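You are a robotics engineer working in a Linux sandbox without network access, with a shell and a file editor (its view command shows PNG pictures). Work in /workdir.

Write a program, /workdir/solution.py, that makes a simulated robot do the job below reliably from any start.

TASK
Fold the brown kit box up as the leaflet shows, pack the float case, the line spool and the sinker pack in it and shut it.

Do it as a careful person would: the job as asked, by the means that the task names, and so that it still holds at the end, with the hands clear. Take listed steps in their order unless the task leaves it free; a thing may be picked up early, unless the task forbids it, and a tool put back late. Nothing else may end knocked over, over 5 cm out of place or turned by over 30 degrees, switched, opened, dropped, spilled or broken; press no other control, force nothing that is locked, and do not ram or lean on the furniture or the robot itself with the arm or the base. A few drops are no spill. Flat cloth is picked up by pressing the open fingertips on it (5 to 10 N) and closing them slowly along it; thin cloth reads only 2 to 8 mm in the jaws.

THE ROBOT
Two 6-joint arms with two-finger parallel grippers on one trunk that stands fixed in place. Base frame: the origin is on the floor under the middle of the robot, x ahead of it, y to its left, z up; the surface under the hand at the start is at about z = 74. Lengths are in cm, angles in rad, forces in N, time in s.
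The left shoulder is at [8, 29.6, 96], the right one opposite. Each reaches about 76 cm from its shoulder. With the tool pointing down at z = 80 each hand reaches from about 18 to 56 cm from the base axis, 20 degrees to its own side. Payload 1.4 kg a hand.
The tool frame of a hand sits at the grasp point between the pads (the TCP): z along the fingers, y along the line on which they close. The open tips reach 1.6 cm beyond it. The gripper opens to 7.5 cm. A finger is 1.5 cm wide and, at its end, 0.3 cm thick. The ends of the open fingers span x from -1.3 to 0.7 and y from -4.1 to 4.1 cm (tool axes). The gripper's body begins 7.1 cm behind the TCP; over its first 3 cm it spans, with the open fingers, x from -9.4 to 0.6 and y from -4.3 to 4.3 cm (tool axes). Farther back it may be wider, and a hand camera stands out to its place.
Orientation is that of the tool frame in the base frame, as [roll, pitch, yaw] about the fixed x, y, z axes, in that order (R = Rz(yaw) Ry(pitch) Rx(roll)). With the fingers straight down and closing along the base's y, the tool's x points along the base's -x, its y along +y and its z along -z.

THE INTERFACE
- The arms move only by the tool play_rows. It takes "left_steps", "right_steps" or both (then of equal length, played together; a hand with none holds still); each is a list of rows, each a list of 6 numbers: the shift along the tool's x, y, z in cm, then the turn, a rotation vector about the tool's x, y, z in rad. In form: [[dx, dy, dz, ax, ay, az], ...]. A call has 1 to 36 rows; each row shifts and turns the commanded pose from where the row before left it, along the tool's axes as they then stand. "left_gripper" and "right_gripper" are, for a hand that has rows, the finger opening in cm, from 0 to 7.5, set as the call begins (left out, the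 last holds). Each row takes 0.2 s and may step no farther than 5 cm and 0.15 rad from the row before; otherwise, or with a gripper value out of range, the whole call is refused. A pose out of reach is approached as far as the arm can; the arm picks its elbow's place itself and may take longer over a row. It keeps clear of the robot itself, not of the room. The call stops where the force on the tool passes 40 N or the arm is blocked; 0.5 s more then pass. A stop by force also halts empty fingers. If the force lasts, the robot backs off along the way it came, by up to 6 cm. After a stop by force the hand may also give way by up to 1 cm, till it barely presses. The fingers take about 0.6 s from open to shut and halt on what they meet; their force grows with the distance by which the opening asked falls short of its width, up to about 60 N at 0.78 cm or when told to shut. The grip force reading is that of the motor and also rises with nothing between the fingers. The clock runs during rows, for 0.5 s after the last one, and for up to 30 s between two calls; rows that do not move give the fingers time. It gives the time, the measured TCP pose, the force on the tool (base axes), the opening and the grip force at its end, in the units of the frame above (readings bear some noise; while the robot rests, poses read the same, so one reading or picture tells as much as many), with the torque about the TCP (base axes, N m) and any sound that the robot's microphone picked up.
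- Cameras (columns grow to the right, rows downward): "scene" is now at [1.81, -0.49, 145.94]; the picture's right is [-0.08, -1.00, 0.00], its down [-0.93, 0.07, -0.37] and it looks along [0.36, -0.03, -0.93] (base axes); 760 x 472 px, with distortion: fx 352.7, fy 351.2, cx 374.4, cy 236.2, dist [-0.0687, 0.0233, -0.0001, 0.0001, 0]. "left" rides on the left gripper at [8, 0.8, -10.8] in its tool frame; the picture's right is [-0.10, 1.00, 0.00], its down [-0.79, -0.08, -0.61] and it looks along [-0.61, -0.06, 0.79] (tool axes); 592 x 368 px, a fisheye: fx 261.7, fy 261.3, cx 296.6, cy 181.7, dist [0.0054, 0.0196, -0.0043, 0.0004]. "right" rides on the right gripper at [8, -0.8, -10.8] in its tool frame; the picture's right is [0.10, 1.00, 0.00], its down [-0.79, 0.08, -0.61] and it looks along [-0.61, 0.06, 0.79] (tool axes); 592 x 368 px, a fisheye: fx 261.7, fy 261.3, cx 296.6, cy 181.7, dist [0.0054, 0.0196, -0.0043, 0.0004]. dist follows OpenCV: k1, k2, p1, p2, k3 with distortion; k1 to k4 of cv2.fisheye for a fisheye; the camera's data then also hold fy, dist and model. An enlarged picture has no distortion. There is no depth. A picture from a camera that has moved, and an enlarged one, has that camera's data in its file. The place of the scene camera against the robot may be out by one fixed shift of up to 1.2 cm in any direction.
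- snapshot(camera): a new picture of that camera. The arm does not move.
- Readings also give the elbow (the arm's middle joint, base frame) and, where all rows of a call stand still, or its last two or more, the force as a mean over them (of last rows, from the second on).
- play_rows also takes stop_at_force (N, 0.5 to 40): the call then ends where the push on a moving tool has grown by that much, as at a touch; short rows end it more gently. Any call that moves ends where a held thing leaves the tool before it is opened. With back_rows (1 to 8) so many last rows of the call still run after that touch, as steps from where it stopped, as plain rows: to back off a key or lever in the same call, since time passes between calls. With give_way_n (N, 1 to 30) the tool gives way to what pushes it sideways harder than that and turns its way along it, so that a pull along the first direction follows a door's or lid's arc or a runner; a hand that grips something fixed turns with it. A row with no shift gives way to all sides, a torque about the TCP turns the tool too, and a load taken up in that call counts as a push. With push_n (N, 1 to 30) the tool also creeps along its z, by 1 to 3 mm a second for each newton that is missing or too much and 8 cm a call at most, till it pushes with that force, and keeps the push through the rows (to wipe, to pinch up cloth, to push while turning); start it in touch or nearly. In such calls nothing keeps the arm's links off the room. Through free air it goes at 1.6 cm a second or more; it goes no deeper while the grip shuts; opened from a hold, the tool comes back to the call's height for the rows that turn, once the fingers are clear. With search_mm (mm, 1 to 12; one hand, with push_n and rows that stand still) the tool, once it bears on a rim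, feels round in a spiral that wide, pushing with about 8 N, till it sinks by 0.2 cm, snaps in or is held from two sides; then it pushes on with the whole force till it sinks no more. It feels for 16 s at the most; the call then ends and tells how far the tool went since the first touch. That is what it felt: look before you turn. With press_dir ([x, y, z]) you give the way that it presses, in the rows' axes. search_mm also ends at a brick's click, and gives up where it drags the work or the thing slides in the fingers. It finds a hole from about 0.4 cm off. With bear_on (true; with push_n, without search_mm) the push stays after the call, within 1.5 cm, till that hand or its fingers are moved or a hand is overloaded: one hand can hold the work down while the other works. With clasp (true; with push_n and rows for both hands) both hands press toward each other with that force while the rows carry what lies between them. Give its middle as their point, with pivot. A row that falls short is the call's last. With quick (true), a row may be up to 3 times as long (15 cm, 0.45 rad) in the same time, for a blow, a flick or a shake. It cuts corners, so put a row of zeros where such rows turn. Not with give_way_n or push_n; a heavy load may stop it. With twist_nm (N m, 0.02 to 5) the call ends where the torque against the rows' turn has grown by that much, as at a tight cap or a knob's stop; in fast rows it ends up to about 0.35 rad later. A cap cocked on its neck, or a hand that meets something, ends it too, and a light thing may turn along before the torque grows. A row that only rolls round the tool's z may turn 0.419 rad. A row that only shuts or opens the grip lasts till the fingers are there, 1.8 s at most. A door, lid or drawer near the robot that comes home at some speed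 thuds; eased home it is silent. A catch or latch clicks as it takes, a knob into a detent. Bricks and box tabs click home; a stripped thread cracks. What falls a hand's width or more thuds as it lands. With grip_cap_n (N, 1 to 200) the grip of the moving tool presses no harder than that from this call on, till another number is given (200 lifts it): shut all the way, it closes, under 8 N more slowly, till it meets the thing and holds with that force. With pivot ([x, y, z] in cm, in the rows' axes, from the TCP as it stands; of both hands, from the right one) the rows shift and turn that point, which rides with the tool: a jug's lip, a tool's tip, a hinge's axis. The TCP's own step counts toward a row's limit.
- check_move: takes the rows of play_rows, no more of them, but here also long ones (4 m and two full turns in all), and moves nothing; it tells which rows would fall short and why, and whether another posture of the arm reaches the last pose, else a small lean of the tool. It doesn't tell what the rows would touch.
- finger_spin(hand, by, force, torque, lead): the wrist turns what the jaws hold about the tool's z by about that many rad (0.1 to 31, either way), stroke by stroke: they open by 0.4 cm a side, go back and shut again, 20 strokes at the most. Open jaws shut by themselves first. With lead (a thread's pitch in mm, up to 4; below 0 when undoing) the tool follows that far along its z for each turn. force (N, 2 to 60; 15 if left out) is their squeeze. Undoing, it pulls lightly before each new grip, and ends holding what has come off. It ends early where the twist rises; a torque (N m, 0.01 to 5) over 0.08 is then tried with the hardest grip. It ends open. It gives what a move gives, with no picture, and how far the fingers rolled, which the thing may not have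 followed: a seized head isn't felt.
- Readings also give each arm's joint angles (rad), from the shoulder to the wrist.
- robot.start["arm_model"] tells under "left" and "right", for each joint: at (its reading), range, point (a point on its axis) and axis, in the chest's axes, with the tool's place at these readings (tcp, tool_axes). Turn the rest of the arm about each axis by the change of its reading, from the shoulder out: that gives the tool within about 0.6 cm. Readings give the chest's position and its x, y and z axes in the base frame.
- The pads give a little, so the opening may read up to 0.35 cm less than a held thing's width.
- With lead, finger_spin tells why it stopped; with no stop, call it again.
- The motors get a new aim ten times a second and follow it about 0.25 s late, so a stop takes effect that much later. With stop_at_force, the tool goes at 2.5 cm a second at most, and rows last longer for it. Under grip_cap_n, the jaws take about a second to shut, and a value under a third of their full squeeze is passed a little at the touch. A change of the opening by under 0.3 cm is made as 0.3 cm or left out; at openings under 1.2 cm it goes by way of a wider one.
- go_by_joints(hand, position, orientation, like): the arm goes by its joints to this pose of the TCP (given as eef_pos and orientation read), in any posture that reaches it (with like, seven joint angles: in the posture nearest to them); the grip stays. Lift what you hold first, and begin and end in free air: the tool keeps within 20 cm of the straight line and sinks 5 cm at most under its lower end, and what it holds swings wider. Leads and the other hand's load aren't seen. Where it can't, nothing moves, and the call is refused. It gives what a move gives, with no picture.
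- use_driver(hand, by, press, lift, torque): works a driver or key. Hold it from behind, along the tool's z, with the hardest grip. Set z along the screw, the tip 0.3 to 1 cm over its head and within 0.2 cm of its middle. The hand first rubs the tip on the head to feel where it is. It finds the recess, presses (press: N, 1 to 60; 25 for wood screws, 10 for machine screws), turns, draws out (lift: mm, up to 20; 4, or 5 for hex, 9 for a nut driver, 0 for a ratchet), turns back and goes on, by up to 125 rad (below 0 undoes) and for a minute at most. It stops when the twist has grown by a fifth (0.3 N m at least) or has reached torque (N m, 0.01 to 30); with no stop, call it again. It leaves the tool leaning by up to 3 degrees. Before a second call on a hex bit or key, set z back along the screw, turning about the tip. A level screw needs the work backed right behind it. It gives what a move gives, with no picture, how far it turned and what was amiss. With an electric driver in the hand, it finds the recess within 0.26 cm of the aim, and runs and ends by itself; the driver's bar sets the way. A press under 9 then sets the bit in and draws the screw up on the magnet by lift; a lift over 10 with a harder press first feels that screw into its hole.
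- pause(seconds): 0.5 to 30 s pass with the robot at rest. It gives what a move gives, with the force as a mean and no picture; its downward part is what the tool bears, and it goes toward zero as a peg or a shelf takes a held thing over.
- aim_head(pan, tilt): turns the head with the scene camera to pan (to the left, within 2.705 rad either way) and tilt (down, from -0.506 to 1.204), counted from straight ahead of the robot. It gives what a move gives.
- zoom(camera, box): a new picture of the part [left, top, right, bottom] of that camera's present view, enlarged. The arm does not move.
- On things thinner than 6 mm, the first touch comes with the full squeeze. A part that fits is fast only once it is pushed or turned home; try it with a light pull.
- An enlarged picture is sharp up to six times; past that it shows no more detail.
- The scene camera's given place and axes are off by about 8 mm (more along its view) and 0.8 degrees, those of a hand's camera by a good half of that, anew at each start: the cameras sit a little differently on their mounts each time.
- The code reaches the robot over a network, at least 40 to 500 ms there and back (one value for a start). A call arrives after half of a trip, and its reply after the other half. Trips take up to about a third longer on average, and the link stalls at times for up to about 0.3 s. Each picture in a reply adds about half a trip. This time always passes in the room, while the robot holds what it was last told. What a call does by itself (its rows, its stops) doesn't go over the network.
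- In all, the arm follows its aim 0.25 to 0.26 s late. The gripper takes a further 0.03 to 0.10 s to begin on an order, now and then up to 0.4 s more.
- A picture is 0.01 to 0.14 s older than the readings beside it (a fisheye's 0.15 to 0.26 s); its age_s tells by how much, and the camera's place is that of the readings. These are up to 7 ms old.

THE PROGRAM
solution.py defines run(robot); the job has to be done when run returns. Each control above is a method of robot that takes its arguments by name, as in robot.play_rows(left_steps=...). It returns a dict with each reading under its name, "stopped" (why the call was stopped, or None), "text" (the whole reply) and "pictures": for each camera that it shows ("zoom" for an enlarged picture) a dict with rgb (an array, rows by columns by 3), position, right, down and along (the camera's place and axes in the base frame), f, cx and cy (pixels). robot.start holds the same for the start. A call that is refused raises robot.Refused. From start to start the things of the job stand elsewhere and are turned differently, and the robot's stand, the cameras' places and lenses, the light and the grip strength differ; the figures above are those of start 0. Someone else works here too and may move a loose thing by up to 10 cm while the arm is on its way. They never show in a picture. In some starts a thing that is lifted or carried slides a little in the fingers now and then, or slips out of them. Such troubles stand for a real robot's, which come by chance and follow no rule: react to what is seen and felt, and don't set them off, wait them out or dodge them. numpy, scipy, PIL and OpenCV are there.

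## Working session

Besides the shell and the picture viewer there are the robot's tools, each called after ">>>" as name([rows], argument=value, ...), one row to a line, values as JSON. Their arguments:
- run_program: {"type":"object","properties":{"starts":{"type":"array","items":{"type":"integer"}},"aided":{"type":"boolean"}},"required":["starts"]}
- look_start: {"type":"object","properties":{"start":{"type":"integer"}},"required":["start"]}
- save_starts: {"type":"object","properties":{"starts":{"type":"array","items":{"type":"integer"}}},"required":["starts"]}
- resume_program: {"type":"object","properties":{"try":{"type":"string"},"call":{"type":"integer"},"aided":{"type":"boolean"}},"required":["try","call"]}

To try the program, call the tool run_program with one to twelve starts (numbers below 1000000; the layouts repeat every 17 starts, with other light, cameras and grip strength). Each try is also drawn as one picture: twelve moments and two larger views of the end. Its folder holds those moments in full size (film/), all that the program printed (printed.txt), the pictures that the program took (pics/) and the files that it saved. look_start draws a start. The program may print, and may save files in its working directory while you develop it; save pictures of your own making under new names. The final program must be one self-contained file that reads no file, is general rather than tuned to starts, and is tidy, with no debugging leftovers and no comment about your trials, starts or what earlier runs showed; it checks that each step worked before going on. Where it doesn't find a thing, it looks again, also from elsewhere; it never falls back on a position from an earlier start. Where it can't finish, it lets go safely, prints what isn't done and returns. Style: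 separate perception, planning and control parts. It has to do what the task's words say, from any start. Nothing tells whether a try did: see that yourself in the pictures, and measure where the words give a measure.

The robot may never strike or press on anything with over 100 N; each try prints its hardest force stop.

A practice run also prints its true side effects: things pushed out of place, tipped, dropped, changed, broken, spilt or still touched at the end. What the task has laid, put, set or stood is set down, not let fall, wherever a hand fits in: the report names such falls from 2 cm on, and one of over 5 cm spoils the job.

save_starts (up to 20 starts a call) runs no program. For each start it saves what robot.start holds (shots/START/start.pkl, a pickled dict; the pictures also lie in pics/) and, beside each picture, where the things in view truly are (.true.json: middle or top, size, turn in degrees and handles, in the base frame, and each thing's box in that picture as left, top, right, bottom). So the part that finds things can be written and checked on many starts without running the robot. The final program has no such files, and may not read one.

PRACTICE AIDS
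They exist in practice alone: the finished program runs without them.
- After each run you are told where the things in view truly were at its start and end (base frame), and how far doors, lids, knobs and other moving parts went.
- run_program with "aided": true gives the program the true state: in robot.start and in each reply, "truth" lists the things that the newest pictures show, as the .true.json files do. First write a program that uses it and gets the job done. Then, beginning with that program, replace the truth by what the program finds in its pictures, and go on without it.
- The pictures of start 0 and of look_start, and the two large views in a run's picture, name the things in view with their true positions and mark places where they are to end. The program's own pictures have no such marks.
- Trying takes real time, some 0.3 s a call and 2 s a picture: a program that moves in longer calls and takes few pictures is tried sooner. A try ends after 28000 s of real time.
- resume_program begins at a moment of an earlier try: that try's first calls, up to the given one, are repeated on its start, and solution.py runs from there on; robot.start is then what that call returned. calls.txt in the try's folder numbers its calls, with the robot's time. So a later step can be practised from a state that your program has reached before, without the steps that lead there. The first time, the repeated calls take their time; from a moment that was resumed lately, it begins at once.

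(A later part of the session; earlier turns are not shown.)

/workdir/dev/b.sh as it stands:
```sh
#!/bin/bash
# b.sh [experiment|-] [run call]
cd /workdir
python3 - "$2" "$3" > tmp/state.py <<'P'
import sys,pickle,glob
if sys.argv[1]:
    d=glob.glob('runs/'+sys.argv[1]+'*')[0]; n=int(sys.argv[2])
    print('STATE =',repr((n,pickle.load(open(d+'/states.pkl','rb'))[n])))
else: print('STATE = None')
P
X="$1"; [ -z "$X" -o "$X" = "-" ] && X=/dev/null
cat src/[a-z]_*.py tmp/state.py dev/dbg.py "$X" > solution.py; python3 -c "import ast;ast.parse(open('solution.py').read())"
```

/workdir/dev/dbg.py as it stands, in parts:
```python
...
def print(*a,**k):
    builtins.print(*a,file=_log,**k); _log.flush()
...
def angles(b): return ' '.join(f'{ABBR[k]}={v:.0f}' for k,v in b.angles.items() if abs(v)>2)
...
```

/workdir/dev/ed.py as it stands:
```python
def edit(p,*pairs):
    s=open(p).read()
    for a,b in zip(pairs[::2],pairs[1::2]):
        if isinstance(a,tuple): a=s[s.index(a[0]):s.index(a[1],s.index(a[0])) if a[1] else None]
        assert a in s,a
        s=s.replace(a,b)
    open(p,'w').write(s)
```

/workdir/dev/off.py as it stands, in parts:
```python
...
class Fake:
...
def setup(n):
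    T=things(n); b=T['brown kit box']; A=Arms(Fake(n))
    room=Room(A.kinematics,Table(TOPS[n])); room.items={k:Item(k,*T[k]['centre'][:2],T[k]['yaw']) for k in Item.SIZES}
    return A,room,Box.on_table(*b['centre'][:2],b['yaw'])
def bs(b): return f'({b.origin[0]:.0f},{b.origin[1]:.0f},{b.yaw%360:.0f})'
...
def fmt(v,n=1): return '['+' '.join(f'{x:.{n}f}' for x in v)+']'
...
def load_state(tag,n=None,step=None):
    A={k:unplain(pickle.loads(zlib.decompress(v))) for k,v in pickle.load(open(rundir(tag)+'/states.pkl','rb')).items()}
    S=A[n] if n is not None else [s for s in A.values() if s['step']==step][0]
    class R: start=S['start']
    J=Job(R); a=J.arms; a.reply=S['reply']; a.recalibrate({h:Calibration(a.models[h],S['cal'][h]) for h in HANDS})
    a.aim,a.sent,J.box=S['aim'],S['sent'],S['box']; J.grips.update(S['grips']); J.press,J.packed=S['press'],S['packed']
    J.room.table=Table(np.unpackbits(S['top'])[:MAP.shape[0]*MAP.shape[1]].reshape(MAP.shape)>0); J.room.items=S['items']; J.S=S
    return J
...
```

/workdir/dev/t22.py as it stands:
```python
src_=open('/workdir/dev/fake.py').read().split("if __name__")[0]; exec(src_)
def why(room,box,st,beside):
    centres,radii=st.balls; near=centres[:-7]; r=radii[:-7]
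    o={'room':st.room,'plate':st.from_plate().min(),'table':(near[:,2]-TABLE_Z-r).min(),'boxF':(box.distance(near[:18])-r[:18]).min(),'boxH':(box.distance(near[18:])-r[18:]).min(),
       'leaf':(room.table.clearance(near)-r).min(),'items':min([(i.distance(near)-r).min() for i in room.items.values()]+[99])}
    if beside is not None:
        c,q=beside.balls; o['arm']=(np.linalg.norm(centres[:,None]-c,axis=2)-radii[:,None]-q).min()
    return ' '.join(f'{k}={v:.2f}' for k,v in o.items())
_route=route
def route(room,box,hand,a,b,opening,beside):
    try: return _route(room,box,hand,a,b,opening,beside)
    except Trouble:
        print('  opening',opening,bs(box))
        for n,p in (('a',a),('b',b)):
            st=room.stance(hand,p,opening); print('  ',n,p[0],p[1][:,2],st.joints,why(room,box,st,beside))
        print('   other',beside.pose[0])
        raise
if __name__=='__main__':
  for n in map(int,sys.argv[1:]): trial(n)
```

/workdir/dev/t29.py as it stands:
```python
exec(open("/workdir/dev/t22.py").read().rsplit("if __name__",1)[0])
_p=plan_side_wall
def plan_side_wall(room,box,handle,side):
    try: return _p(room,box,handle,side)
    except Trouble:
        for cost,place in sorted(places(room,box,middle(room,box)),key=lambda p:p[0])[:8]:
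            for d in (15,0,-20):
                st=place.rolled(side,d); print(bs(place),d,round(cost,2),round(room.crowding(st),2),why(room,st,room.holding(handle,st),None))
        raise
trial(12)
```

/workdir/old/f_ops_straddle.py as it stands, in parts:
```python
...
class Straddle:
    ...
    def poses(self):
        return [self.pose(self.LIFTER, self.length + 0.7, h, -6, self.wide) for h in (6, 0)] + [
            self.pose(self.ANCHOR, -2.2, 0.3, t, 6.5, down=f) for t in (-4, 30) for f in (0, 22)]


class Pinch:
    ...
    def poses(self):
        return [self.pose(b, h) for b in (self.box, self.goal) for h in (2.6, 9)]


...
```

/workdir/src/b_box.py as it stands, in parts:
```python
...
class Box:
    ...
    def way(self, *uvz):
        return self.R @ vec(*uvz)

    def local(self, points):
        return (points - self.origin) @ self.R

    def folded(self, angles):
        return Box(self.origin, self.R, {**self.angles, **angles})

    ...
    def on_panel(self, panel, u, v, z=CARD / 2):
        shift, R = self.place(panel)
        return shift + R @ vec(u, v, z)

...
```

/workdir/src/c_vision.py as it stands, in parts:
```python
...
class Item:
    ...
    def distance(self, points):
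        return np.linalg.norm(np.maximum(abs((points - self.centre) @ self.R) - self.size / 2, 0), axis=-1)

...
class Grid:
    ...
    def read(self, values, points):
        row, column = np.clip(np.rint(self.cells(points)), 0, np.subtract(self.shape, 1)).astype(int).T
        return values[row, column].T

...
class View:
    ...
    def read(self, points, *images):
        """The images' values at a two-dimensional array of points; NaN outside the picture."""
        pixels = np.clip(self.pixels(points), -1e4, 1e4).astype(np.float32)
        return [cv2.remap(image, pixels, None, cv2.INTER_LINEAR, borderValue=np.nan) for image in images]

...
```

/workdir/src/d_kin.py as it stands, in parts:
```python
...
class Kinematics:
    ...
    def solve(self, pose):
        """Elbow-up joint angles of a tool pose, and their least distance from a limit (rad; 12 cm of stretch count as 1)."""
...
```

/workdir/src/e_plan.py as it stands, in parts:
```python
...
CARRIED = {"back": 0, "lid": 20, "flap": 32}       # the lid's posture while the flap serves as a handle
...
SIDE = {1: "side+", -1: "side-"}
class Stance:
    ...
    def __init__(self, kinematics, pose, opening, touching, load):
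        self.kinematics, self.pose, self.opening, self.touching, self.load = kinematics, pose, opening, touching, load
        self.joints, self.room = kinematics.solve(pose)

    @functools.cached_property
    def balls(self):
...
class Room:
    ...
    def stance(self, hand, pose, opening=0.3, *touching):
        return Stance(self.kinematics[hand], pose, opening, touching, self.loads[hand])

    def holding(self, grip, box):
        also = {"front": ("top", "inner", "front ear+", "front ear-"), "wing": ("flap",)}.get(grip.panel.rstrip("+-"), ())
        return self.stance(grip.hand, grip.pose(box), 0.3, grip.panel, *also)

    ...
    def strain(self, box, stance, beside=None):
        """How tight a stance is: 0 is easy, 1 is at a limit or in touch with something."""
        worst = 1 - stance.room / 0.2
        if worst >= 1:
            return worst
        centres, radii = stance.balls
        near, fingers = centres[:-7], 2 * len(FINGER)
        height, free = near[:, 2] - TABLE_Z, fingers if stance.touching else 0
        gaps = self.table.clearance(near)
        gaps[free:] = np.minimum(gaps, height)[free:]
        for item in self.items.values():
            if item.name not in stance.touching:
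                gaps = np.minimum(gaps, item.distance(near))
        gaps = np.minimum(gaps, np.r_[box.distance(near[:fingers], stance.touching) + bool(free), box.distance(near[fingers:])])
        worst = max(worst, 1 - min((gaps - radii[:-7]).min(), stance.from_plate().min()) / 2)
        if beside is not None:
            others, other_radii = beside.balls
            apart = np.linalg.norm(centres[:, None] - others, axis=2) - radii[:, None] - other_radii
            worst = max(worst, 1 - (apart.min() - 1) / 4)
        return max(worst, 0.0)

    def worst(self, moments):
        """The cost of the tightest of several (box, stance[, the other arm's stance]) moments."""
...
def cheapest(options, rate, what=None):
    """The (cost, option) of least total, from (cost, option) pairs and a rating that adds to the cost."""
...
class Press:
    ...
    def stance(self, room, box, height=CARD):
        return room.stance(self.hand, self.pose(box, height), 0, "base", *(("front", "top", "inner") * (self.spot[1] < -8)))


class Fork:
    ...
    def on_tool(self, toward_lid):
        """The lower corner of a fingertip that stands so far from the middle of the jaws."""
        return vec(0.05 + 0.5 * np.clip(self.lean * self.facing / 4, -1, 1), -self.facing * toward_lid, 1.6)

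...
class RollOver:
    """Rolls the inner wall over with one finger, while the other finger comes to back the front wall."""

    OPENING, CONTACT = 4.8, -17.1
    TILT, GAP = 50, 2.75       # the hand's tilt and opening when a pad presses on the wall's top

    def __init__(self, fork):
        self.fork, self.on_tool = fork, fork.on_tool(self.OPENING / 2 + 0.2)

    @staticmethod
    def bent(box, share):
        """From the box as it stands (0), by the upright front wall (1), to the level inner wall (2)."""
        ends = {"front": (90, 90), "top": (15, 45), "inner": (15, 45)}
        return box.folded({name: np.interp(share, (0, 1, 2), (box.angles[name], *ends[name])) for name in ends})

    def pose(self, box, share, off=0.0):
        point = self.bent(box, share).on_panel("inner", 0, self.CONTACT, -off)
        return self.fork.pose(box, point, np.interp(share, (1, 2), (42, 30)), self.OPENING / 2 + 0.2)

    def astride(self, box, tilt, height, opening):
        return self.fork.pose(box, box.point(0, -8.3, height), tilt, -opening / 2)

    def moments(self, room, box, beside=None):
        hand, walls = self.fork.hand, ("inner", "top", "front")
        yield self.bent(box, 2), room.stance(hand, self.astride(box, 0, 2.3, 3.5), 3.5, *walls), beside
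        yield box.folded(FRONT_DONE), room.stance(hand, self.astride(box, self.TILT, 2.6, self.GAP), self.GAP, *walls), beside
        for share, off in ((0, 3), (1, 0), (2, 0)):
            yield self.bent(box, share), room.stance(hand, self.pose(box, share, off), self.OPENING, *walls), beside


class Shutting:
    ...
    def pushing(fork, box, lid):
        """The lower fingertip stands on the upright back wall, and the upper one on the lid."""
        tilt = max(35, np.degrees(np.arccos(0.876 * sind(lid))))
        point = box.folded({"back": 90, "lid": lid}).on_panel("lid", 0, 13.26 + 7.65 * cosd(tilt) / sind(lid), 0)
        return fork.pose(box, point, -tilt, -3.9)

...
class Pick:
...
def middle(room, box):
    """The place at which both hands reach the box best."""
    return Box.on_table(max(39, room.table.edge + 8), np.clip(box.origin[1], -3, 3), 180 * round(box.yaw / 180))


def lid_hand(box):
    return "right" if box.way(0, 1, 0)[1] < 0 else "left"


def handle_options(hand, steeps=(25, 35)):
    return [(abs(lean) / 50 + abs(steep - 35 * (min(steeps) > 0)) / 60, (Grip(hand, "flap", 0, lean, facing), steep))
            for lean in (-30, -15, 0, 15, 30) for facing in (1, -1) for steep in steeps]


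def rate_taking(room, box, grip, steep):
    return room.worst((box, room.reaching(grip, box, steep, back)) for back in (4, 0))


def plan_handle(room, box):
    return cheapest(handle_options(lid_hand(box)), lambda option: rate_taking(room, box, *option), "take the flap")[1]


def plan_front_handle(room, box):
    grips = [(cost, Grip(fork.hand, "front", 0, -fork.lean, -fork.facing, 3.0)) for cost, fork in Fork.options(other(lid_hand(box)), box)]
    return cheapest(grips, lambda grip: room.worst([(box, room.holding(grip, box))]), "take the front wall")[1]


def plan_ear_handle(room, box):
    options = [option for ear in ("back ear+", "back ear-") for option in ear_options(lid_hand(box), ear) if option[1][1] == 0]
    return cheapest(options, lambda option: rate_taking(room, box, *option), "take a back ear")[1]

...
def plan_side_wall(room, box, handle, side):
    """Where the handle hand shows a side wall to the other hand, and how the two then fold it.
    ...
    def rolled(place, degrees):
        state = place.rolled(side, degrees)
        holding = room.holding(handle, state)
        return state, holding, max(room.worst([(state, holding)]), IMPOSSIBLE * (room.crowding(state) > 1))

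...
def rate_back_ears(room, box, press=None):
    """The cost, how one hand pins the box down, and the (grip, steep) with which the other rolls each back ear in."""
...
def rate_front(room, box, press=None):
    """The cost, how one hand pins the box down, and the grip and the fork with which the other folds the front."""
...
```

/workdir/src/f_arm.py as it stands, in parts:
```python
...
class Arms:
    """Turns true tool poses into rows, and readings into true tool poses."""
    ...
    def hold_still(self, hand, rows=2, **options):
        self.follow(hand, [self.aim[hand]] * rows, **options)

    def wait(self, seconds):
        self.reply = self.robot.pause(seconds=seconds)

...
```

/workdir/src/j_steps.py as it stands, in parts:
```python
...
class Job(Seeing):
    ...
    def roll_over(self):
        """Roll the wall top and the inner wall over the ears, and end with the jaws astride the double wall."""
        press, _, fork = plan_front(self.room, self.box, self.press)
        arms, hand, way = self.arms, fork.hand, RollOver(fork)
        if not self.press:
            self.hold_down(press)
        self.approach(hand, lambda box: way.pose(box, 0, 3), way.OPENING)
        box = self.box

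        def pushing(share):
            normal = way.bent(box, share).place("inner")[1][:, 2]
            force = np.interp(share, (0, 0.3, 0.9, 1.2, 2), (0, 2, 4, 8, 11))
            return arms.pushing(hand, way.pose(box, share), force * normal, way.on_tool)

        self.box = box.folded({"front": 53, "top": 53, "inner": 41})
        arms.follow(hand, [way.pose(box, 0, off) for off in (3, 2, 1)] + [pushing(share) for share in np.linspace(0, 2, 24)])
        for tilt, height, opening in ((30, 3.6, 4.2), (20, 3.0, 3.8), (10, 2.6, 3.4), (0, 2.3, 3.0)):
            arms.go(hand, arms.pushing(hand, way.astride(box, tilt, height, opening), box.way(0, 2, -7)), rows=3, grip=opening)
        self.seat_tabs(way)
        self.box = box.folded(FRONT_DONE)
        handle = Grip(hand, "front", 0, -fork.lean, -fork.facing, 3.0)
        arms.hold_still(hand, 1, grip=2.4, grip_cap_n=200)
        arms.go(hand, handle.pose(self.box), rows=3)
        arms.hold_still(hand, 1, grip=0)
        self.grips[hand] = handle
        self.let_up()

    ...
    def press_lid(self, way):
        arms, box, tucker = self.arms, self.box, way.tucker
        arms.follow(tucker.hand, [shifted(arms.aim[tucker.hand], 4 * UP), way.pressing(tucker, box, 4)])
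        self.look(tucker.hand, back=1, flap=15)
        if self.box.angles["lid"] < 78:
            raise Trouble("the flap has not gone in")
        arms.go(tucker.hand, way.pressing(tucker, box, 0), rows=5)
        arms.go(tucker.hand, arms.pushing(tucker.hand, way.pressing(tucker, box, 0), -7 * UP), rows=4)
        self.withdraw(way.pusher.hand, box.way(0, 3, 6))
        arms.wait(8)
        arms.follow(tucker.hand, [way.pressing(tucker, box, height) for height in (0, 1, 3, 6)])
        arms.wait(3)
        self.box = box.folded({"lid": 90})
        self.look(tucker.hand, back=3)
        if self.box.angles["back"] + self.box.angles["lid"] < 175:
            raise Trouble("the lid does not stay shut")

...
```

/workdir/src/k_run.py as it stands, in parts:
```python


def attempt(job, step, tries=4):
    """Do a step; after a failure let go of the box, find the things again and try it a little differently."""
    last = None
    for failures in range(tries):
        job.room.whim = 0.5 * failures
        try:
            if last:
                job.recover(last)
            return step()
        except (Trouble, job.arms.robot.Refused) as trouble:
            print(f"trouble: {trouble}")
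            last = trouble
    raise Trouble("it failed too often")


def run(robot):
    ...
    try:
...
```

>>> resume_program(try="054_start15", call=192, aided=true)

```text
start 15: the program ran to its end; ended at 1081 s after 457 calls; force stops 1, the hardest at 40 N; side effects: none; picture: runs/056_start15/film.png
truly, at the start (base frame, cm): brown kit box middle [45.2, -8.1, 74.1], turned -11.0 degrees; float case middle [40.7, 35.2, 74.9], turned -9.0 degrees; brown kit box inside top [45.3, -8.0, 74.3], turned -11.0 degrees; line spool middle [57.0, 37.2, 74.8], turned -108.0 degrees; sinker pack middle [45.0, -32.9, 74.9], turned -81.0 degrees; brown kit box left side middle [34.2, -6.0, 74.1], turned to -0.0 degrees (shut 90.0, open 0.0); brown kit box left lid wing middle [39.3, 14.7, 74.1], turned to 0.0 degrees (shut 90.0, open 0.0); brown kit box left front ear middle [32.2, -16.6, 74.1], turned to -0.0 degrees (shut 90.0, open 0.0); brown kit box left back ear middle [36.3, 4.5, 74.1], turned to 0.0 degrees (shut 90.0, open 0.0); brown kit box lid middle [49.2, 12.4, 74.1], turned to 0.0 degrees (shut 90.0, open 0.0); brown kit box front wall middle [43.2, -18.7, 74.1], turned to -0.0 degrees (shut 90.0, open 0.0); brown kit box lid flap middle [51.0, 22.0, 74.1], turned to 0.0 degrees (shut 90.0, open 0.0); brown kit box wall top middle [42.7, -21.5, 74.1], turned to -0.0 degrees (shut 90.0, open 0.0); brown kit box back wall middle [47.3, 2.4, 74.1], turned to -0.0 degrees (shut 90.0, open 0.0); brown kit box inner wall middle [42.1, -24.3, 74.1], turned to -0.0 degrees (shut 90.0, open 0.0); brown kit box right side middle [56.2, -10.3, 74.1], turned to -0.0 degrees (shut 90.0, open 0.0)
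truly, at the end (base frame, cm): brown kit box middle [38.5, -0.7, 74.2], turned -3.0 degrees; float case middle [40.7, 35.2, 74.9], turned -9.0 degrees; brown kit box inside top [38.5, -0.5, 74.3], turned -3.0 degrees; line spool middle [57.0, 37.2, 74.8], turned -108.0 degrees; sinker pack middle [45.0, -32.9, 74.9], turned -81.0 degrees; brown kit box lid flap middle [40.2, 29.0, 79.3], turned to 20.0 degrees (shut 90.0, open 0.0); brown kit box left lid wing middle [29.6, 20.8, 76.3], turned to 1.1 degrees (shut 90.0, open 0.0); brown kit box lid middle [39.7, 19.9, 76.1], turned to 15.1 degrees (shut 90.0, open 0.0); brown kit box wall top middle [37.9, -12.0, 78.5], turned to 34.3 degrees (shut 90.0, open 0.0); brown kit box inner wall middle [38.0, -9.6, 79.7], turned to 74.0 degrees (shut 90.0, open 0.0); brown kit box left front ear middle [32.0, -8.4, 77.1], turned to 84.8 degrees (shut 90.0, open 0.0); brown kit box front wall middle [38.0, -10.4, 76.2], turned to 52.2 degrees (shut 90.0, open 0.0); brown kit box right lid wing middle [49.9, 19.7, 76.2], turned to -0.0 degrees (shut 90.0, open 0.0); yellow core pin middle [46.0, -70.9, 75.5], turned -90.0 degrees; brown kit box left back ear middle [32.8, 7.4, 77.1], turned to 91.3 degrees (shut 90.0, open 0.0); brown kit box back wall middle [39.1, 10.0, 74.2], turned to -0.0 degrees (shut 90.0, open 0.0)
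truly, parts that move: brown kit box left side turns from 90 (shut) to 0 (open) degrees: -0 at the start, -0 to 139 on the way, 82.2 at the end; brown kit box left lid wing turns from 90 (shut) to 0 (open) degrees: 0 at the start, 0 to 10.8 on the way, 1.1 at the end; brown kit box left front ear turns from 90 (shut) to 0 (open) degrees: -0 at the start, -6.4 to 143.6 on the way, 84.8 at the end; brown kit box left back ear turns from 90 (shut) to 0 (open) degrees: 0 at the start, -6.6 to 155.1 on the way, 91.3 at the end; brown kit box lid turns from 90 (shut) to 0 (open) degrees: 0 at the start, 0 to 49.4 on the way, 15.1 at the end; brown kit box front wall turns from 90 (shut) to 0 (open) degrees: -0 at the start, -0.4 to 90.7 on the way, 52.2 at the end; brown kit box lid flap turns from 90 (shut) to 0 (open) degrees: 0 at the start, 0 to 39.5 on the way, 20 at the end; brown kit box wall top turns from 90 (shut) to 0 (open) degrees: -0 at the start, -0.1 to 60.4 on the way, 34.3 at the end
```

```bash
cd /workdir && sed -n '4,44p' runs/056_start15/log.txt | cut -c1-130; grep -n "trouble\|!!" runs/056_start15/log.txt | grep -v "held thing" | cut -c1-120
```

```text
  #197 393s r27[0.2 -7.5 3.8] F[-0 -1 -6] w4.9/2 F=87 T=37 I=73 fe+=90 s-=82 fe-=89 B[39.6 -3.3]360
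  #198 394s r3[0.1 -6.7 4.3] F[0 1 -2] w4.3/1 F=89 T=35 I=68 fe-=91
  #199 395s r3[0.2 -6.5 3.8] F[1 1 -6] w3.8/0 F=90 I=77 fe-=93
  #200 397s r3[0.2 -6.5 3.5] F[2 3 -9] w3.3/3 T=34 I=91 s-=83
  #201 398s r3[0.3 -6.8 3.4] F[-0 -0 -0] w3.0/3 F=89 I=103 s+=88 s-=84 fe-=89
!! 201 stopped in row 3 (right hand): the held thing left the tool; the commanded pose is now the measured one [-1 -1 3] [0 0 0]
  #202 400s l4[-1.3 3.6 -0.5] F[3 3 -23] w0.0/44 T=33 s+=92
  #203 401s r1[0.2 -6.6 2.6] F[1 2 -7] w3.0/3 F=90 T=34 I=109 fe-=91
  #204 403s r3[0.5 -7.3 2.9] F[-1 0 -0] w2.2/3 T=37 I=116 s+=89 s-=87 fe-=90 B[39.6 -3.2]360
!! 204 stopped in row 3 (right hand): the held thing left the tool; the commanded pose is now the measured one [-2 -1 3] [0 -0 0]
  #205 404s l4[-1.4 3.5 -0.4] F[2 2 -23] w0.0/44 s+=92
  #206 405s r1[0.6 -7.4 2.8] F[1 -3 -1] w2.2/1 I=118
  #207 407s r1[0.6 -7.8 2.7] F[-2 -1 -1] w0.9/52 T=52 I=126
  #208 408s r1[0.6 -7.9 2.7] F[-1 0 -1] w0.9/14 T=55 I=122 s-=88
  #209 409s r3[0.4 -7.9 2.5] F[-0 -0 -9] w0.9/12 T=56
  #210 411s r3[0.3 -7.9 2.4] F[-1 -1 -13] w0.9/12 T=58 I=121
  #211 412s r2[0.6 -7.9 2.7] F[2 -1 -0] w0.9/11 
  #212 414s r8[0.7 -7.9 4.2] F[2 2 -2] w2.7/2 F=83 T=35 I=86 s-=86 B[39.7 -3.2]360
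  #213 416s r3[0.6 -8.0 3.4] F[-1 -2 -12] w2.8/5 F=85 T=41 I=94 s-=88
  #214 417s r3[0.4 -8.0 3.1] F[-1 -4 -17] w2.8/8 T=45 I=91
  #215 418s r3[-0.0 -8.1 2.5] F[-2 -2 -23] w2.9/10 T=48 I=88
  #216 420s r4[0.6 -7.6 3.5] F[2 2 -6] w2.8/7 
  #217 422s r7[0.8 -7.4 3.2] F[-1 -0 0] w2.1/2 F=88 T=43 I=109 s+=89
!! 217 stopped in row 4 (right hand): the held thing left the tool; the commanded pose is now the measured one [-2 0 2] [1 0 -0]
  #218 424s l4[-1.5 3.3 -0.4] F[2 2 -23] w0.0/45 s+=92
  #219 425s r4[1.1 -7.4 2.4] F[1 1 -1] w2.1/1 T=45 I=113
  #220 426s r1[1.1 -7.8 2.4] F[-1 -1 -1] w0.8/56 F=91 T=54 I=124
  #221 427s r1[1.1 -7.8 2.3] F[-0 1 -0] w0.9/13 T=56 I=122
  #222 429s r3[0.9 -7.8 2.2] F[-1 -0 -11] w0.9/12 T=58 I=121
  #223 430s r3[0.8 -7.8 2.0] F[1 2 -17] w0.9/13 T=60 I=120
  #224 431s r2[1.1 -7.8 2.3] F[2 2 -2] w0.9/11 
  #225 433s r8[0.9 -7.9 4.3] F[-2 2 0] w2.8/2 F=83 T=36 I=85 s-=86
  #226 435s r3[0.8 -8.0 3.3] F[-1 -2 -11] w2.8/4 F=85 T=42 I=93 s-=88 B[39.7 -3.1]360
  #227 436s r3[0.4 -8.1 2.9] F[-1 -3 -16] w2.9/8 T=46 I=90
  #228 438s r3[0.2 -8.1 2.5] F[-2 -3 -22] w2.9/11 T=52 I=86
  #229 439s r4[0.8 -7.7 3.5] F[2 2 -2] w2.9/6 T=47 I=89 s-=89
  #230 441s r7[1.0 -7.3 2.9] F[-0 -1 0] w2.1/2 F=88 I=108 s+=90 s-=88 B[39.8 -3.1]360
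!! 230 stopped in row 5 (right hand): the held thing left the tool; the commanded pose is now the measured one [-1 -1 2] [0 1 -0]
  #231 443s l4[-1.6 3.2 -0.4] F[3 4 -22] w0.0/44 s+=92 B[39.7 -3.1]359
  #232 444s r4[1.1 -7.3 2.1] F[1 1 -2] w2.1/1 I=113
  #233 446s r1[1.2 -7.8 2.0] F[0 -0 -2] w0.8/37 F=91 T=55 I=123
130:trouble: the tabs have not clicked
270:trouble: the tabs have not clicked
341:!! 513 stopped in row 3 (left hand): the force on the tool passed its limit at 40 N (the readings are from after the
342:trouble: stopped in row 3 (left hand): the force on the tool passed its limit at 40 N (the readings are from after t
479:trouble: the tabs have not clicked
```

```bash
cd /workdir && cat > tmp/e.py <<'E'
exec(open('dev/ed.py').read())
edit('src/e_plan.py','''        self.joints, self.room = kinematics.solve(pose)
''','''        self.joints, self.room = kinematics.solve(pose)
        self.slack = 1.0 if touching else 0.0      # fingers at work may come this much nearer to the other panels
''','stance.touching) + bool(free),','stance.touching) + stance.slack,',
'''        return room.stance(self.hand, self.pose(box, height), 0, "base", *(("front", "top", "inner") * (self.spot[1] < -8)))
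''','''        stance = room.stance(self.hand, self.pose(box, height), 0, "base", *(("front", "top", "inner") * (self.spot[1] < -8)))
        stance.slack = 0.0
        return stance
''',
('    """Rolls the inner wall over with one finger','    def astride('),'''    """Rolls the inner wall over with one finger, while the other finger comes to back the front wall.

    The finger pushes close to the wall's top, so that the top's crease gives before that of the inner wall."""

    OPENING, CONTACT = 4.2, -15.3
    TILT, GAP = 50, 2.75       # the hand's tilt and opening when a pad presses on the wall's top

    def __init__(self, fork):
        self.fork, self.on_tool = fork, fork.on_tool(self.OPENING / 2 + 0.2)

    @staticmethod
    def bent(box, share):
        """From the box as it stands (0), by the upright front wall (1), to the level inner wall (2)."""
        ends = {"front": (90, 90), "top": (10, 88), "inner": (5, 15)}
        return box.folded({name: np.interp(share, (0, 1, 2), (box.angles[name], *ends[name])) for name in ends})

    def pose(self, box, share, off=0.0):
        point = self.bent(box, share).on_panel("inner", 0, self.CONTACT, -off)
        return self.fork.pose(box, point, np.interp(share, (1, 2), (45, 30)), self.OPENING / 2 + 0.2)

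''')
edit('src/j_steps.py',('            force = np.interp(share, (0, 0.3','        for tilt, height'),'''            force = np.interp(share, (0, 0.3, 0.9, 1.3, 2), (0, 2, 5, 12, 17))
            return arms.pushing(hand, way.pose(box, share), force * normal + box.way(0, 6 * max(0, share - 1.3), 0), way.on_tool)

        self.box = box.folded({"front": 53, "top": 53, "inner": 41})
        arms.follow(hand, [way.pose(box, 0, off) for off in (3, 2, 1)] + [pushing(share) for share in np.linspace(0, 2, 24)])
        arms.wait(4)
''')
E
python3 tmp/e.py; cat > dev/x12.py <<'E'
STOP_AT=11
_follow_=Arms.follow
def follow(A,hand,poses,*a,**k):
    if len(poses)==27:
        for i in range(0,27,4): _follow_(A,hand,poses[max(0,i-1) if i<0 else i:i+4],*a,**k) if i>=12 else (_follow_(A,hand,poses[:12]) if i==0 else None)
    else: _follow_(A,hand,poses,*a,**k)
Arms.follow=follow
E
cat > dev/t40.py <<'E'
exec(open('/workdir/dev/off.py').read())
for n in (0,8,15):
    J=load_state(f'054_start{n}',step=9); b=J.box
    r=rate_front(J.room,b); print(n,bs(b),r)
    r=rate_back_ears(J.room,b.folded({'back ear+':0,'back ear-':0})); print('   ',r[:2])
E
python3 dev/t40.py; sed -i 's/^    for failures in range(tries)/&/' src/k_run.py; echo 'attempt.__kwdefaults__=None
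_attempt.__defaults__=(1,)' >> dev/x12.py;  dev/b.sh dev/x12.py 054_start15 192
```

```text
0 (33,3,180) (np.float64(0.8494580732619472), right press [ 0.32  0.32 -0.89] at (0, 3), left inner along 0 lean 0 facing -1, left fork lean 0 facing 1.0)
    (np.float64(1.2767899610993318), left press [-0.   -0.64 -0.77] at (0, -11.5))
8 (36,0,180) (np.float64(0.7696596221867122), right press [ 0.32  0.32 -0.89] at (0, 3), left inner along 0 lean 0 facing -1, left fork lean 0 facing 1.0)
    (np.float64(1.0936546133353438), left press [-0.   -0.64 -0.77] at (0, -11.5))
15 (39,-3,0) (np.float64(0.8138140186393837), left press [ 0.32 -0.32 -0.89] at (0, 3), right inner along 0 lean 0 facing 1, right fork lean 0 facing -1.0)
    (np.float64(1.4468110444107056), right press [-0.    0.64 -0.77] at (0, -11.5))
```

>>> resume_program(try="054_start15", call=192, aided=true)

```text
start 15: the program ran to its end; ended at 436 s after 34 calls; force stops 0; side effects: kit box front is still touched; kit box inner is still touched; picture: runs/057_start15/film.png
truly, at the start (base frame, cm): brown kit box middle [45.2, -8.1, 74.1], turned -11.0 degrees; float case middle [40.7, 35.2, 74.9], turned -9.0 degrees; brown kit box inside top [45.3, -8.0, 74.3], turned -11.0 degrees; line spool middle [57.0, 37.2, 74.8], turned -108.0 degrees; sinker pack middle [45.0, -32.9, 74.9], turned -81.0 degrees; brown kit box left side middle [34.2, -6.0, 74.1], turned to -0.0 degrees (shut 90.0, open 0.0); brown kit box left lid wing middle [39.3, 14.7, 74.1], turned to 0.0 degrees (shut 90.0, open 0.0); brown kit box left front ear middle [32.2, -16.6, 74.1], turned to -0.0 degrees (shut 90.0, open 0.0); brown kit box left back ear middle [36.3, 4.5, 74.1], turned to 0.0 degrees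 (shut 90.0, open 0.0); brown kit box lid middle [49.2, 12.4, 74.1], turned to 0.0 degrees (shut 90.0, open 0.0); brown kit box front wall middle [43.2, -18.7, 74.1], turned to -0.0 degrees (shut 90.0, open 0.0); brown kit box lid flap middle [51.0, 22.0, 74.1], turned to 0.0 degrees (shut 90.0, open 0.0); brown kit box wall top middle [42.7, -21.5, 74.1], turned to -0.0 degrees (shut 90.0, open 0.0); brown kit box back wall middle [47.3, 2.4, 74.1], turned to -0.0 degrees (shut 90.0, open 0.0); brown kit box inner wall middle [42.1, -24.3, 74.1], turned to -0.0 degrees (shut 90.0, open 0.0); brown kit box right side middle [56.2, -10.3, 74.1], turned to -0.0 degrees (shut 90.0, open 0.0)
truly, at the end (base frame, cm): brown kit box middle [39.7, -3.2, 74.2], turned 0.0 degrees; float case middle [40.7, 35.2, 74.9], turned -9.0 degrees; brown kit box inside top [39.7, -3.1, 74.3], turned 0.0 degrees; line spool middle [57.0, 37.2, 74.8], turned -108.0 degrees; sinker pack middle [45.0, -32.9, 74.9], turned -81.0 degrees; brown kit box inner wall middle [39.6, -10.8, 76.8], turned to 98.8 degrees (shut 90.0, open 0.0); brown kit box front wall middle [39.6, -11.4, 76.7], turned to 89.7 degrees (shut 90.0, open 0.0); brown kit box wall top middle [39.6, -11.1, 79.3], turned to 81.7 degrees (shut 90.0, open 0.0); brown kit box left front ear middle [33.9, -11.1, 76.8], turned to 89.6 degrees (shut 90.0, open 0.0); brown kit box right front ear middle [45.3, -11.1, 76.6], turned to 89.6 degrees (shut 90.0, open 0.0); brown kit box left back ear middle [33.8, 4.5, 76.8], turned to 91.7 degrees (shut 90.0, open 0.0); brown kit box right back ear middle [45.5, 5.1, 76.6], turned to 78.7 degrees (shut 90.0, open 0.0); brown kit box back wall middle [39.7, 7.5, 74.1], turned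 to -0.0 degrees (shut 90.0, open 0.0); brown kit box left side middle [31.0, -3.2, 76.7], turned to 88.8 degrees (shut 90.0, open 0.0); brown kit box right side middle [48.2, -3.3, 76.7], turned to 91.5 degrees (shut 90.0, open 0.0); brown kit box lid middle [39.7, 17.5, 76.0], turned to 13.7 degrees (shut 90.0, open 0.0)
truly, parts that move: brown kit box left side turns from 90 (shut) to 0 (open) degrees: -0 at the start, -0 to 90.1 on the way, 88.8 at the end; brown kit box left lid wing turns from 90 (shut) to 0 (open) degrees: 0 at the start, 0 to 1.3 on the way, 1.3 at the end; brown kit box left front ear turns from 90 (shut) to 0 (open) degrees: -0 at the start, -0 to 98.5 on the way, 89.6 at the end; brown kit box left back ear turns from 90 (shut) to 0 (open) degrees: 0 at the start, 0 to 91.7 on the way, 91.7 at the end; brown kit box lid turns from 90 (shut) to 0 (open) degrees: 0 at the start, 0 to 13.7 on the way, 13.7 at the end; brown kit box front wall turns from 90 (shut) to 0 (open) degrees: -0 at the start, -0 to 91.2 on the way, 89.7 at the end; brown kit box lid flap turns from 90 (shut) to 0 (open) degrees: 0 at the start, 0 to 0 on the way, 0 at the end; brown kit box wall top turns from 90 (shut) to 0 (open) degrees: -0 at the start, -0 to 97.6 on the way, 81.7 at the end
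```

```bash
cd /workdir && sed -n '4,40p' runs/057_start15/log.txt | cut -c1-130
```

```text
  #197 390s r12[0.7 -10.4 6.0] F[-0 0 1] w4.3/0 F=86 fe+=90 fe-=89 B[39.6 -3.3]360
  #198 391s r4[0.5 -9.0 5.9] F[1 6 -4] w4.3/0 F=91 T=13 I=9 fe+=94 fe-=92
  #199 393s r4[0.5 -8.0 5.2] F[-2 4 -6] w4.3/1 T=42 I=12 fe+=107 fe-=98
  #200 394s r4[0.4 -7.9 4.3] F[0 1 -9] w4.3/2 T=64 I=22 fe+=102 s-=84
  #201 396s r3[0.2 -8.7 2.7] F[-3 -4 -8] w4.1/3 F=88 T=97 I=47 fe+=90 s-=90 fe-=90
  #203 402s r3[-0.4 -6.6 3.4] F[-1 -0 -1] w4.1/1 T=85 I=30 s-=89
  #204 404s r3[-0.5 -6.6 2.9] F[1 0 -3] w3.8/0 T=89 I=37
  #205 405s r3[-0.5 -6.7 2.4] F[2 1 -3] w3.2/1 T=97 I=43 s-=90
  #206 406s r3[-0.5 -6.8 1.9] F[2 3 -6] w2.8/3 I=53
  #207 408s r3[-0.4 -7.4 2.0] F[0 0 -1] w2.1/15 T=94 I=66 s+=90
!! 207 stopped in row 2 (right hand): the held thing left the tool; the commanded pose is now the measured one [0 -1 0] [-0 -0 1]
  #208 409s l4[-0.9 3.7 -0.5] F[2 2 -24] w0.0/45 s+=92
  #209 410s r2[-0.2 -7.5 2.1] F[1 -2 3] w2.1/13 
  #210 412s r1[-0.2 -8.0 2.1] F[3 -1 -0] w0.8/58 F=90 T=72 I=108 s-=88
  #211 413s r1[-0.2 -8.0 2.1] F[0 -1 0] w0.9/15 
  #212 414s r3[-0.4 -8.0 1.9] F[1 -1 -9] w0.9/12 
  #213 416s r3[-0.5 -8.0 1.8] F[1 -1 -14] w0.9/12 T=77 I=103
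  #214 417s r2[-0.3 -7.9 2.1] F[2 -0 -1] w0.9/12 
  #215 419s r8[0.7 -7.7 4.3] F[1 1 -0] w2.7/0 I=101
  #216 421s r3[0.4 -7.9 3.3] F[-1 -2 -9] w2.8/5 T=81 I=98 heard: click, click
  #217 423s r2[0.4 -7.6 3.7] F[-1 0 -1] w2.8/2  B[39.6 -3.2]360
!! 217 stopped in row 2 (right hand): the held thing left the tool; the commanded pose is now the measured one [1 1 -1] [1 -0 1]
  #218 424s l4[-0.8 3.5 -0.6] F[2 3 -24] w0.0/44 
  #219 425s r1[0.4 -7.7 3.6] F[1 -2 0] w2.7/2 
  #220 426s r1[0.4 -7.7 3.6] F[-0 -0 -4] w2.6/21 
  #221 428s r8[0.7 -7.7 3.6] F[0 -0 0] w2.4/0  B[39.6 -3.3]360
!! 221 stopped in row 3 (right hand): the held thing left the tool; the commanded pose is now the measured one [-1 0 1] [-0 0 -0]
  #222 430s l4[-0.6 3.4 -0.6] F[2 3 -23] w0.0/45 
  #223 432s r6[0.1 -8.0 2.1] F[-1 0 0] w2.4/0 
  #224 433s r1[0.1 -7.8 2.1] F[-0 -0 -1] w0.9/57 I=99 B[39.7 -3.2]360
  #225 434s l3[-0.4 3.1 0.2] F[-0 -1 -1] w0.0/44 
  #226 436s l5[-1.1 4.0 6.6] F[0 -0 1] w0.0/44 
== 11 fold the back wall #226 436s (39.7,-3.3,0) F=90 T=82 I=99 L=14 fl=20 s+=92 fe+=90 be+=85 s-=89 w-=1 fe-=90 be-=92 B[39.7 -3.
Traceback (most recent call last):
File "solution.py", line 2513, in run
File "solution.py", line 2369, in run
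File "solution.py", line 2498, in attempt
```

```bash
cd /workdir && cat > dev/t40.py <<'E'
exec(open('/workdir/dev/off.py').read())
for n in (8,15):
    J=load_state(f'054_start{n}',step=10); b=J.box; p=J.press; print(p, p.R[:,0]@b.R)
    for q in (p,rate_front(J.room,b.folded({'front':0}))[1]):
      for h in (.3,7):
        st=q.stance(J.room,b,h); c,r=st.balls; d=b.distance(c[:-7],('base',))-r[:-7]; i=d.argmin(); print('  ',q.R[:,0]@b.R,q.spot,h,i,b.local(c[i]),d[i].round(2))
E
python3 dev/t40.py; ls runs/057_start15/film | head -20; python3 - <<'E'
from PIL import Image
import glob
f=sorted(glob.glob('/workdir/runs/057_start15/film/*'))
im=Image.open(f[6]); print(im.size); im.save('/workdir/tmp/a.png')
E
```

```text
00_382s.png
01_382s.png
02_383s.png
03_383s.png
04_383s.png
05_404s.png
06_404s.png
07_425s.png
08_425s.png
09_425s.png
10_436s.png
11_436s.png
(640, 400)Traceback (most recent call last):
  File "/workdir/dev/t40.py", line 3, in <module>
    J=load_state(f'054_start{n}',step=10); b=J.box; p=J.press; print(p, p.R[:,0]@b.R)
                                                               ~~~~~^^^^^^^^^^^^^^^^^
  File "src", line 966, in __repr__
AttributeError: 'Press' object has no attribute 'spot'
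```

View /workdir/tmp/a.png

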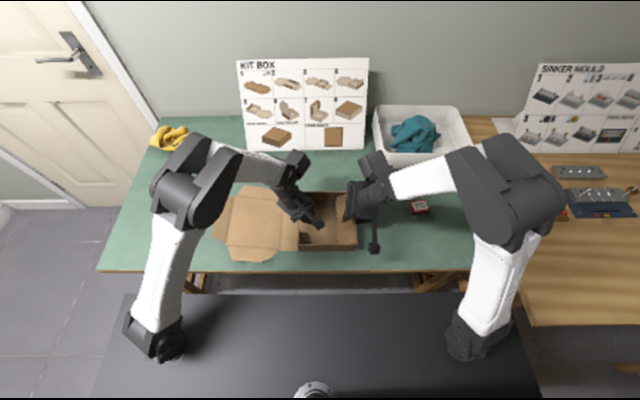

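```bash
cd /workdir && sed -i 's/p=J.press; print/p=J.press; p.spot=(0,3); print/' dev/t40.py && python3 dev/t40.py
```

```text
right press [-0.    0.34 -0.94] at (0, 3) [ 0.73 -0.65  0.23]
   [ 0.73 -0.65  0.23] (0, 3) 0.3 14 [-2.71  6.66  3.23] 0.44
   [ 0.73 -0.65  0.23] (0, 3) 7 9 [0.26 2.78 7.51] 4.23
   [ 0.95 -0.12 -0.3 ] (0, 3) 0.3 15 [1.76 6.13 5.72] 1.36
   [ 0.95 -0.12 -0.3 ] (0, 3) 7 9 [-0.39  3.1   7.56] 3.89
left press [-0.   -0.34 -0.94] at (0, 3) [-0.73 -0.64  0.23]
   [-0.73 -0.64  0.23] (0, 3) 0.3 5 [2.74 6.64 3.23] 0.46
   [-0.73 -0.64  0.23] (0, 3) 7 0 [-0.26  2.78  7.51] 4.22
   [-0.95 -0.11 -0.3 ] (0, 3) 0.3 6 [-1.73  6.15  5.72] 1.44
   [-0.95 -0.11 -0.3 ] (0, 3) 7 0 [0.39 3.1  7.56] 3.93
```

```bash
cd /workdir && cat > tmp/e.py <<'E'
exec(open('dev/ed.py').read())
edit('src/j_steps.py','(0, 2, 5, 12, 17)','(0, 2, 4, 10, 15)','arms.hold_still(hand, 1, grip=2.4, grip_cap_n=200)','arms.hold_still(hand, 1, grip=2.9, grip_cap_n=200)','arms.wait(4)','arms.wait(3)')
E
python3 tmp/e.py; cat dev/fake.py
```

```text
# runs the whole job on a perfect robot with a perfect belief: checks planning and routes
exec(open('/workdir/dev/off.py').read())
class Robot:
    def __init__(s,n):
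        s.start=dict(start(n)); s.state={k:v for k,v in s.start.items()}; s.t=0; s.calls=0
        s.K={h:Kinematics(s.start,h) for h in HANDS}
        s.pose={h:(np.array(s.start[h+'_eef_pos']),Rotation.from_euler('xyz',s.start[h+'_orientation']).as_matrix()) for h in HANDS}
        s.width=0.2
    def reply(s): s.calls+=1; return {**s.state,'stopped':None,'text':'click click','clock':s.t}
    def pause(s,seconds): s.t+=seconds; return s.reply()
    def play_rows(s,**k):
        for h in HANDS:
            if h+'_steps' in k:
                p,R=s.pose[h]
                for r in k[h+'_steps']:
                    p,R=p+R@r[:3],R@rot(r[3:]); q,room=s.K[h].solve((p,R))
                    if room<-0.02: s.notes.add(f'limit {h[0]}{s.J.now}')
                s.pose[h]=p,R; n=len(k[h+'_steps'])
                s.state[h+'_eef_pos']=p; s.state[h+'_orientation']=Rotation.from_matrix(R).as_euler('xyz'); s.state[h+'_joint angles']=np.insert(q,2,0)
                if h+'_gripper' in k: s.state[h+'_gripper_width']=max(k[h+'_gripper'],s.width)
        s.t+=0.2*n+0.8; return s.reply()
def trial(n,verbose=False,tweak=None):
    R=Robot(n); R.notes=set(); J=R.J=Job(R); _,J.room,J.box=setup(n); J.now='park'
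    if tweak: tweak(J)
    J.look=lambda *a,**k:None; J.look_at_item=lambda *a,**k:True; J.locate=lambda *a:None; J.check_item=lambda *a:None; J.check_fold=lambda *a:None
    _s=J.slide; J.slide=lambda d,p:(R.notes.add('slid'+bs(p)),_s(d,p))
    out=[]; t0=time.time()
    try:
        for h in HANDS: J.park(h)
        for what,step in J.steps()[1:]:
            J.now=what; t=time.time(); t1=R.t
            try: step()
            except Trouble as e:
                if 'does not come up' not in str(e): raise
            if what.startswith('make room') and R.t>t1+5: R.notes.add('cleared')
            out.append(f'{bs(J.box)}'+(f'{time.time()-t:.0f}s' if time.time()-t>4 else ''))
        res='ok'
    except Trouble as e:
        res=f'FAIL {J.now}: {e} {bs(J.box)}'
        if verbose: raise
    print(n,res,f'cpu {time.time()-t0:.0f} robot {R.t:.0f}',*sorted(R.notes),*(out if verbose else []),flush=True)
    return J
if __name__=='__main__':
    for n in map(int,sys.argv[1:]): trial(n,len(sys.argv)==2)
```

```bash
cd /workdir && sed -i "s/'text':'click click'/'text':'click'*('lock' in s.J.now)/; s/J.locate=lambda \*a:None;/J.locate=lambda *a:None; J.watch_items=lambda:None;/" dev/fake.py && export OMP_NUM_THREADS=1 && (python3 dev/t22.py 0 1 2 3 4 5 6 7 8 > tmp/o1 2>&1 & python3 dev/t22.py 9 10 11 12 13 14 15 16 > tmp/o2 2>&1; wait; cat tmp/o1 tmp/o2 | cut -c1-200)
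```

```text
0 ok cpu 16 robot 550 slid(39,9,180)
1 ok cpu 19 robot 550
2 ok cpu 20 robot 559 cleared
3 ok cpu 31 robot 547
4 ok cpu 16 robot 544
5 ok cpu 29 robot 554
6 ok cpu 17 robot 548
7 ok cpu 26 robot 549
8 ok cpu 18 robot 554
9 ok cpu 19 robot 564 cleared slid(36,3,180)
10 ok cpu 20 robot 559
11 ok cpu 18 robot 544
12 FAIL fold side wall +1: no way to fold the side+ (35,-4,180) cpu 2 robot 45
13 ok cpu 19 robot 545
14 ok cpu 19 robot 583 cleared slid(36,6,180)
15 ok cpu 21 robot 530
16 ok cpu 26 robot 574 cleared slid(36,3,180)
```

```bash
cd /workdir && export OMP_NUM_THREADS=1 && python3 dev/t29.py 2>&1 | head -12 | cut -c1-170; python3 - <<'E'
exec(open('/workdir/dev/off.py').read())
A,room,box=setup(12); print(room.table.edge,room.table.back,{k:(fmt(i.centre[:2]),i.yaw) for k,i in room.items.items()})
E
```

```text
(39,-3,180) 15 0.0 0.0 room=0.01 plate=17.30 table=10.09 boxF=-0.20 boxH=6.40 leaf=1.69 items=12.06
(39,-3,180) 0 0.0 0.0 room=0.49 plate=11.12 table=6.77 boxF=-0.20 boxH=6.40 leaf=3.34 items=8.83
(39,-3,180) -20 0.0 0.0 room=0.80 plate=5.26 table=9.35 boxF=-0.20 boxH=6.40 leaf=10.68 items=9.98
(36,-3,180) 15 0.1 0.0 room=0.11 plate=14.50 table=10.09 boxF=-0.20 boxH=6.40 leaf=3.39 items=10.93
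(36,-3,180) 0 0.1 0.0 room=0.54 plate=8.15 table=6.77 boxF=-0.20 boxH=6.40 leaf=6.20 items=8.16
(36,-3,180) -20 0.1 0.0 room=0.80 plate=2.30 table=9.35 boxF=-0.20 boxH=6.40 leaf=13.23 items=10.17
(42,-3,180) 15 0.1 0.67 room=-0.13 plate=20.15 table=10.09 boxF=-0.20 boxH=6.40 leaf=1.64 items=13.75
(42,-3,180) 0 0.1 0.0 room=0.42 plate=14.10 table=6.77 boxF=-0.20 boxH=6.40 leaf=0.96 items=10.32
(42,-3,180) -20 0.1 0.0 room=0.80 plate=8.24 table=9.35 boxF=-0.20 boxH=6.40 leaf=8.41 items=10.58
(36,-6,180) 15 0.14 0.07 room=0.04 plate=14.50 table=10.09 boxF=-0.20 boxH=6.40 leaf=3.39 items=9.48
(36,-6,180) 0 0.14 0.0 room=0.46 plate=8.15 table=6.77 boxF=-0.20 boxH=6.40 leaf=6.20 items=6.12
(36,-6,180) -20 0.14 0.0 room=0.70 plate=2.30 table=9.35 boxF=-0.20 boxH=6.40 leaf=13.23 items=8.52
19.0 60.0 {'float case': ('[29.1 26.4]', -36.0), 'line spool': ('[47.8 24.2]', -56.0), 'sinker pack': ('[33.8 -42.4]', -78.0)}
```

```bash
cd /workdir && export OMP_NUM_THREADS=1 && python3 - <<'E'
exec(open('/workdir/dev/off.py').read())
A,room,box=setup(12); box=box.folded({'lid':14})
print(plan_handle(room,box))
for c,(g,steep) in handle_options('right'):
    t=rate_taking(room,box,g,steep)
    if t<9 and steep==35:
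        o=[]
        for side in (1,-1):
            try: p=plan_side_wall(room,box.folded({**CARRIED,'side+':83*(side<0)}),g,side); o.append(f'{bs(p[0])} {p[1].lean} {p[1].facing} {p[2:]}')
            except Trouble: o.append('-')
        m=middle(room,box).folded(CARRIED)
        print(g,round(c+t,2),[round(room.worst([(m.rolled(s,15),room.holding(g,m.rolled(s,15)))]),2) for s in (1,-1)],o)
E
```

```text
(right flap along 0 lean 0 facing 1, 35)
right flap along 0 lean -15 facing 1 1.44 [9.0, 0.0] ['(42,0,165) 15 -1 (35, 15, -20)', '(39,-3,180) -30 -1 (45, 45, 0)']
right flap along 0 lean 0 facing 1 0.84 [9.0, 0.0] ['-', '(33,-3,195) -15 -1 (45, 45, 0)']
right flap along 0 lean 15 facing 1 1.04 [0.0, 0.0] ['(42,-3,180) 0 1 (45, 15, -40)', '(36,-3,195) -15 -1 (45, 45, 0)']
```

```bash
cd /workdir && cat > tmp/e.py <<'E'
exec(open('dev/ed.py').read())
edit('src/e_plan.py',('def plan_handle(','def plan_front_handle'),'''def plan_handle(room, box):
    """The grip on the flap, with which the hand should also be able to tip the box to either side."""
    tipped = [middle(room, box).folded(CARRIED).rolled(side, 15) for side in SIDE if box.angles[SIDE[side]] < 60]

    def rate(option):
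        return (rate_taking(room, box, *option) + room.dice.uniform(0, room.whim)
                + sum(min(1.0, room.worst([(state, room.holding(option[0], state))])) for state in tipped))

    return cheapest(handle_options(lid_hand(box)), rate, "take the flap")[1]


''')
E
python3 tmp/e.py; export OMP_NUM_THREADS=1 && (python3 dev/t22.py 0 1 2 3 4 5 6 7 8 > tmp/o1 2>&1 & python3 dev/t22.py 9 10 11 12 13 14 15 16 > tmp/o2 2>&1; wait; cat tmp/o1 tmp/o2 | cut -c1-200 | grep -v "^[0-9]* ok"); grep -c ok tmp/o1 tmp/o2;  dev/b.sh -
```

```text
tmp/o1:9
tmp/o2:8
```

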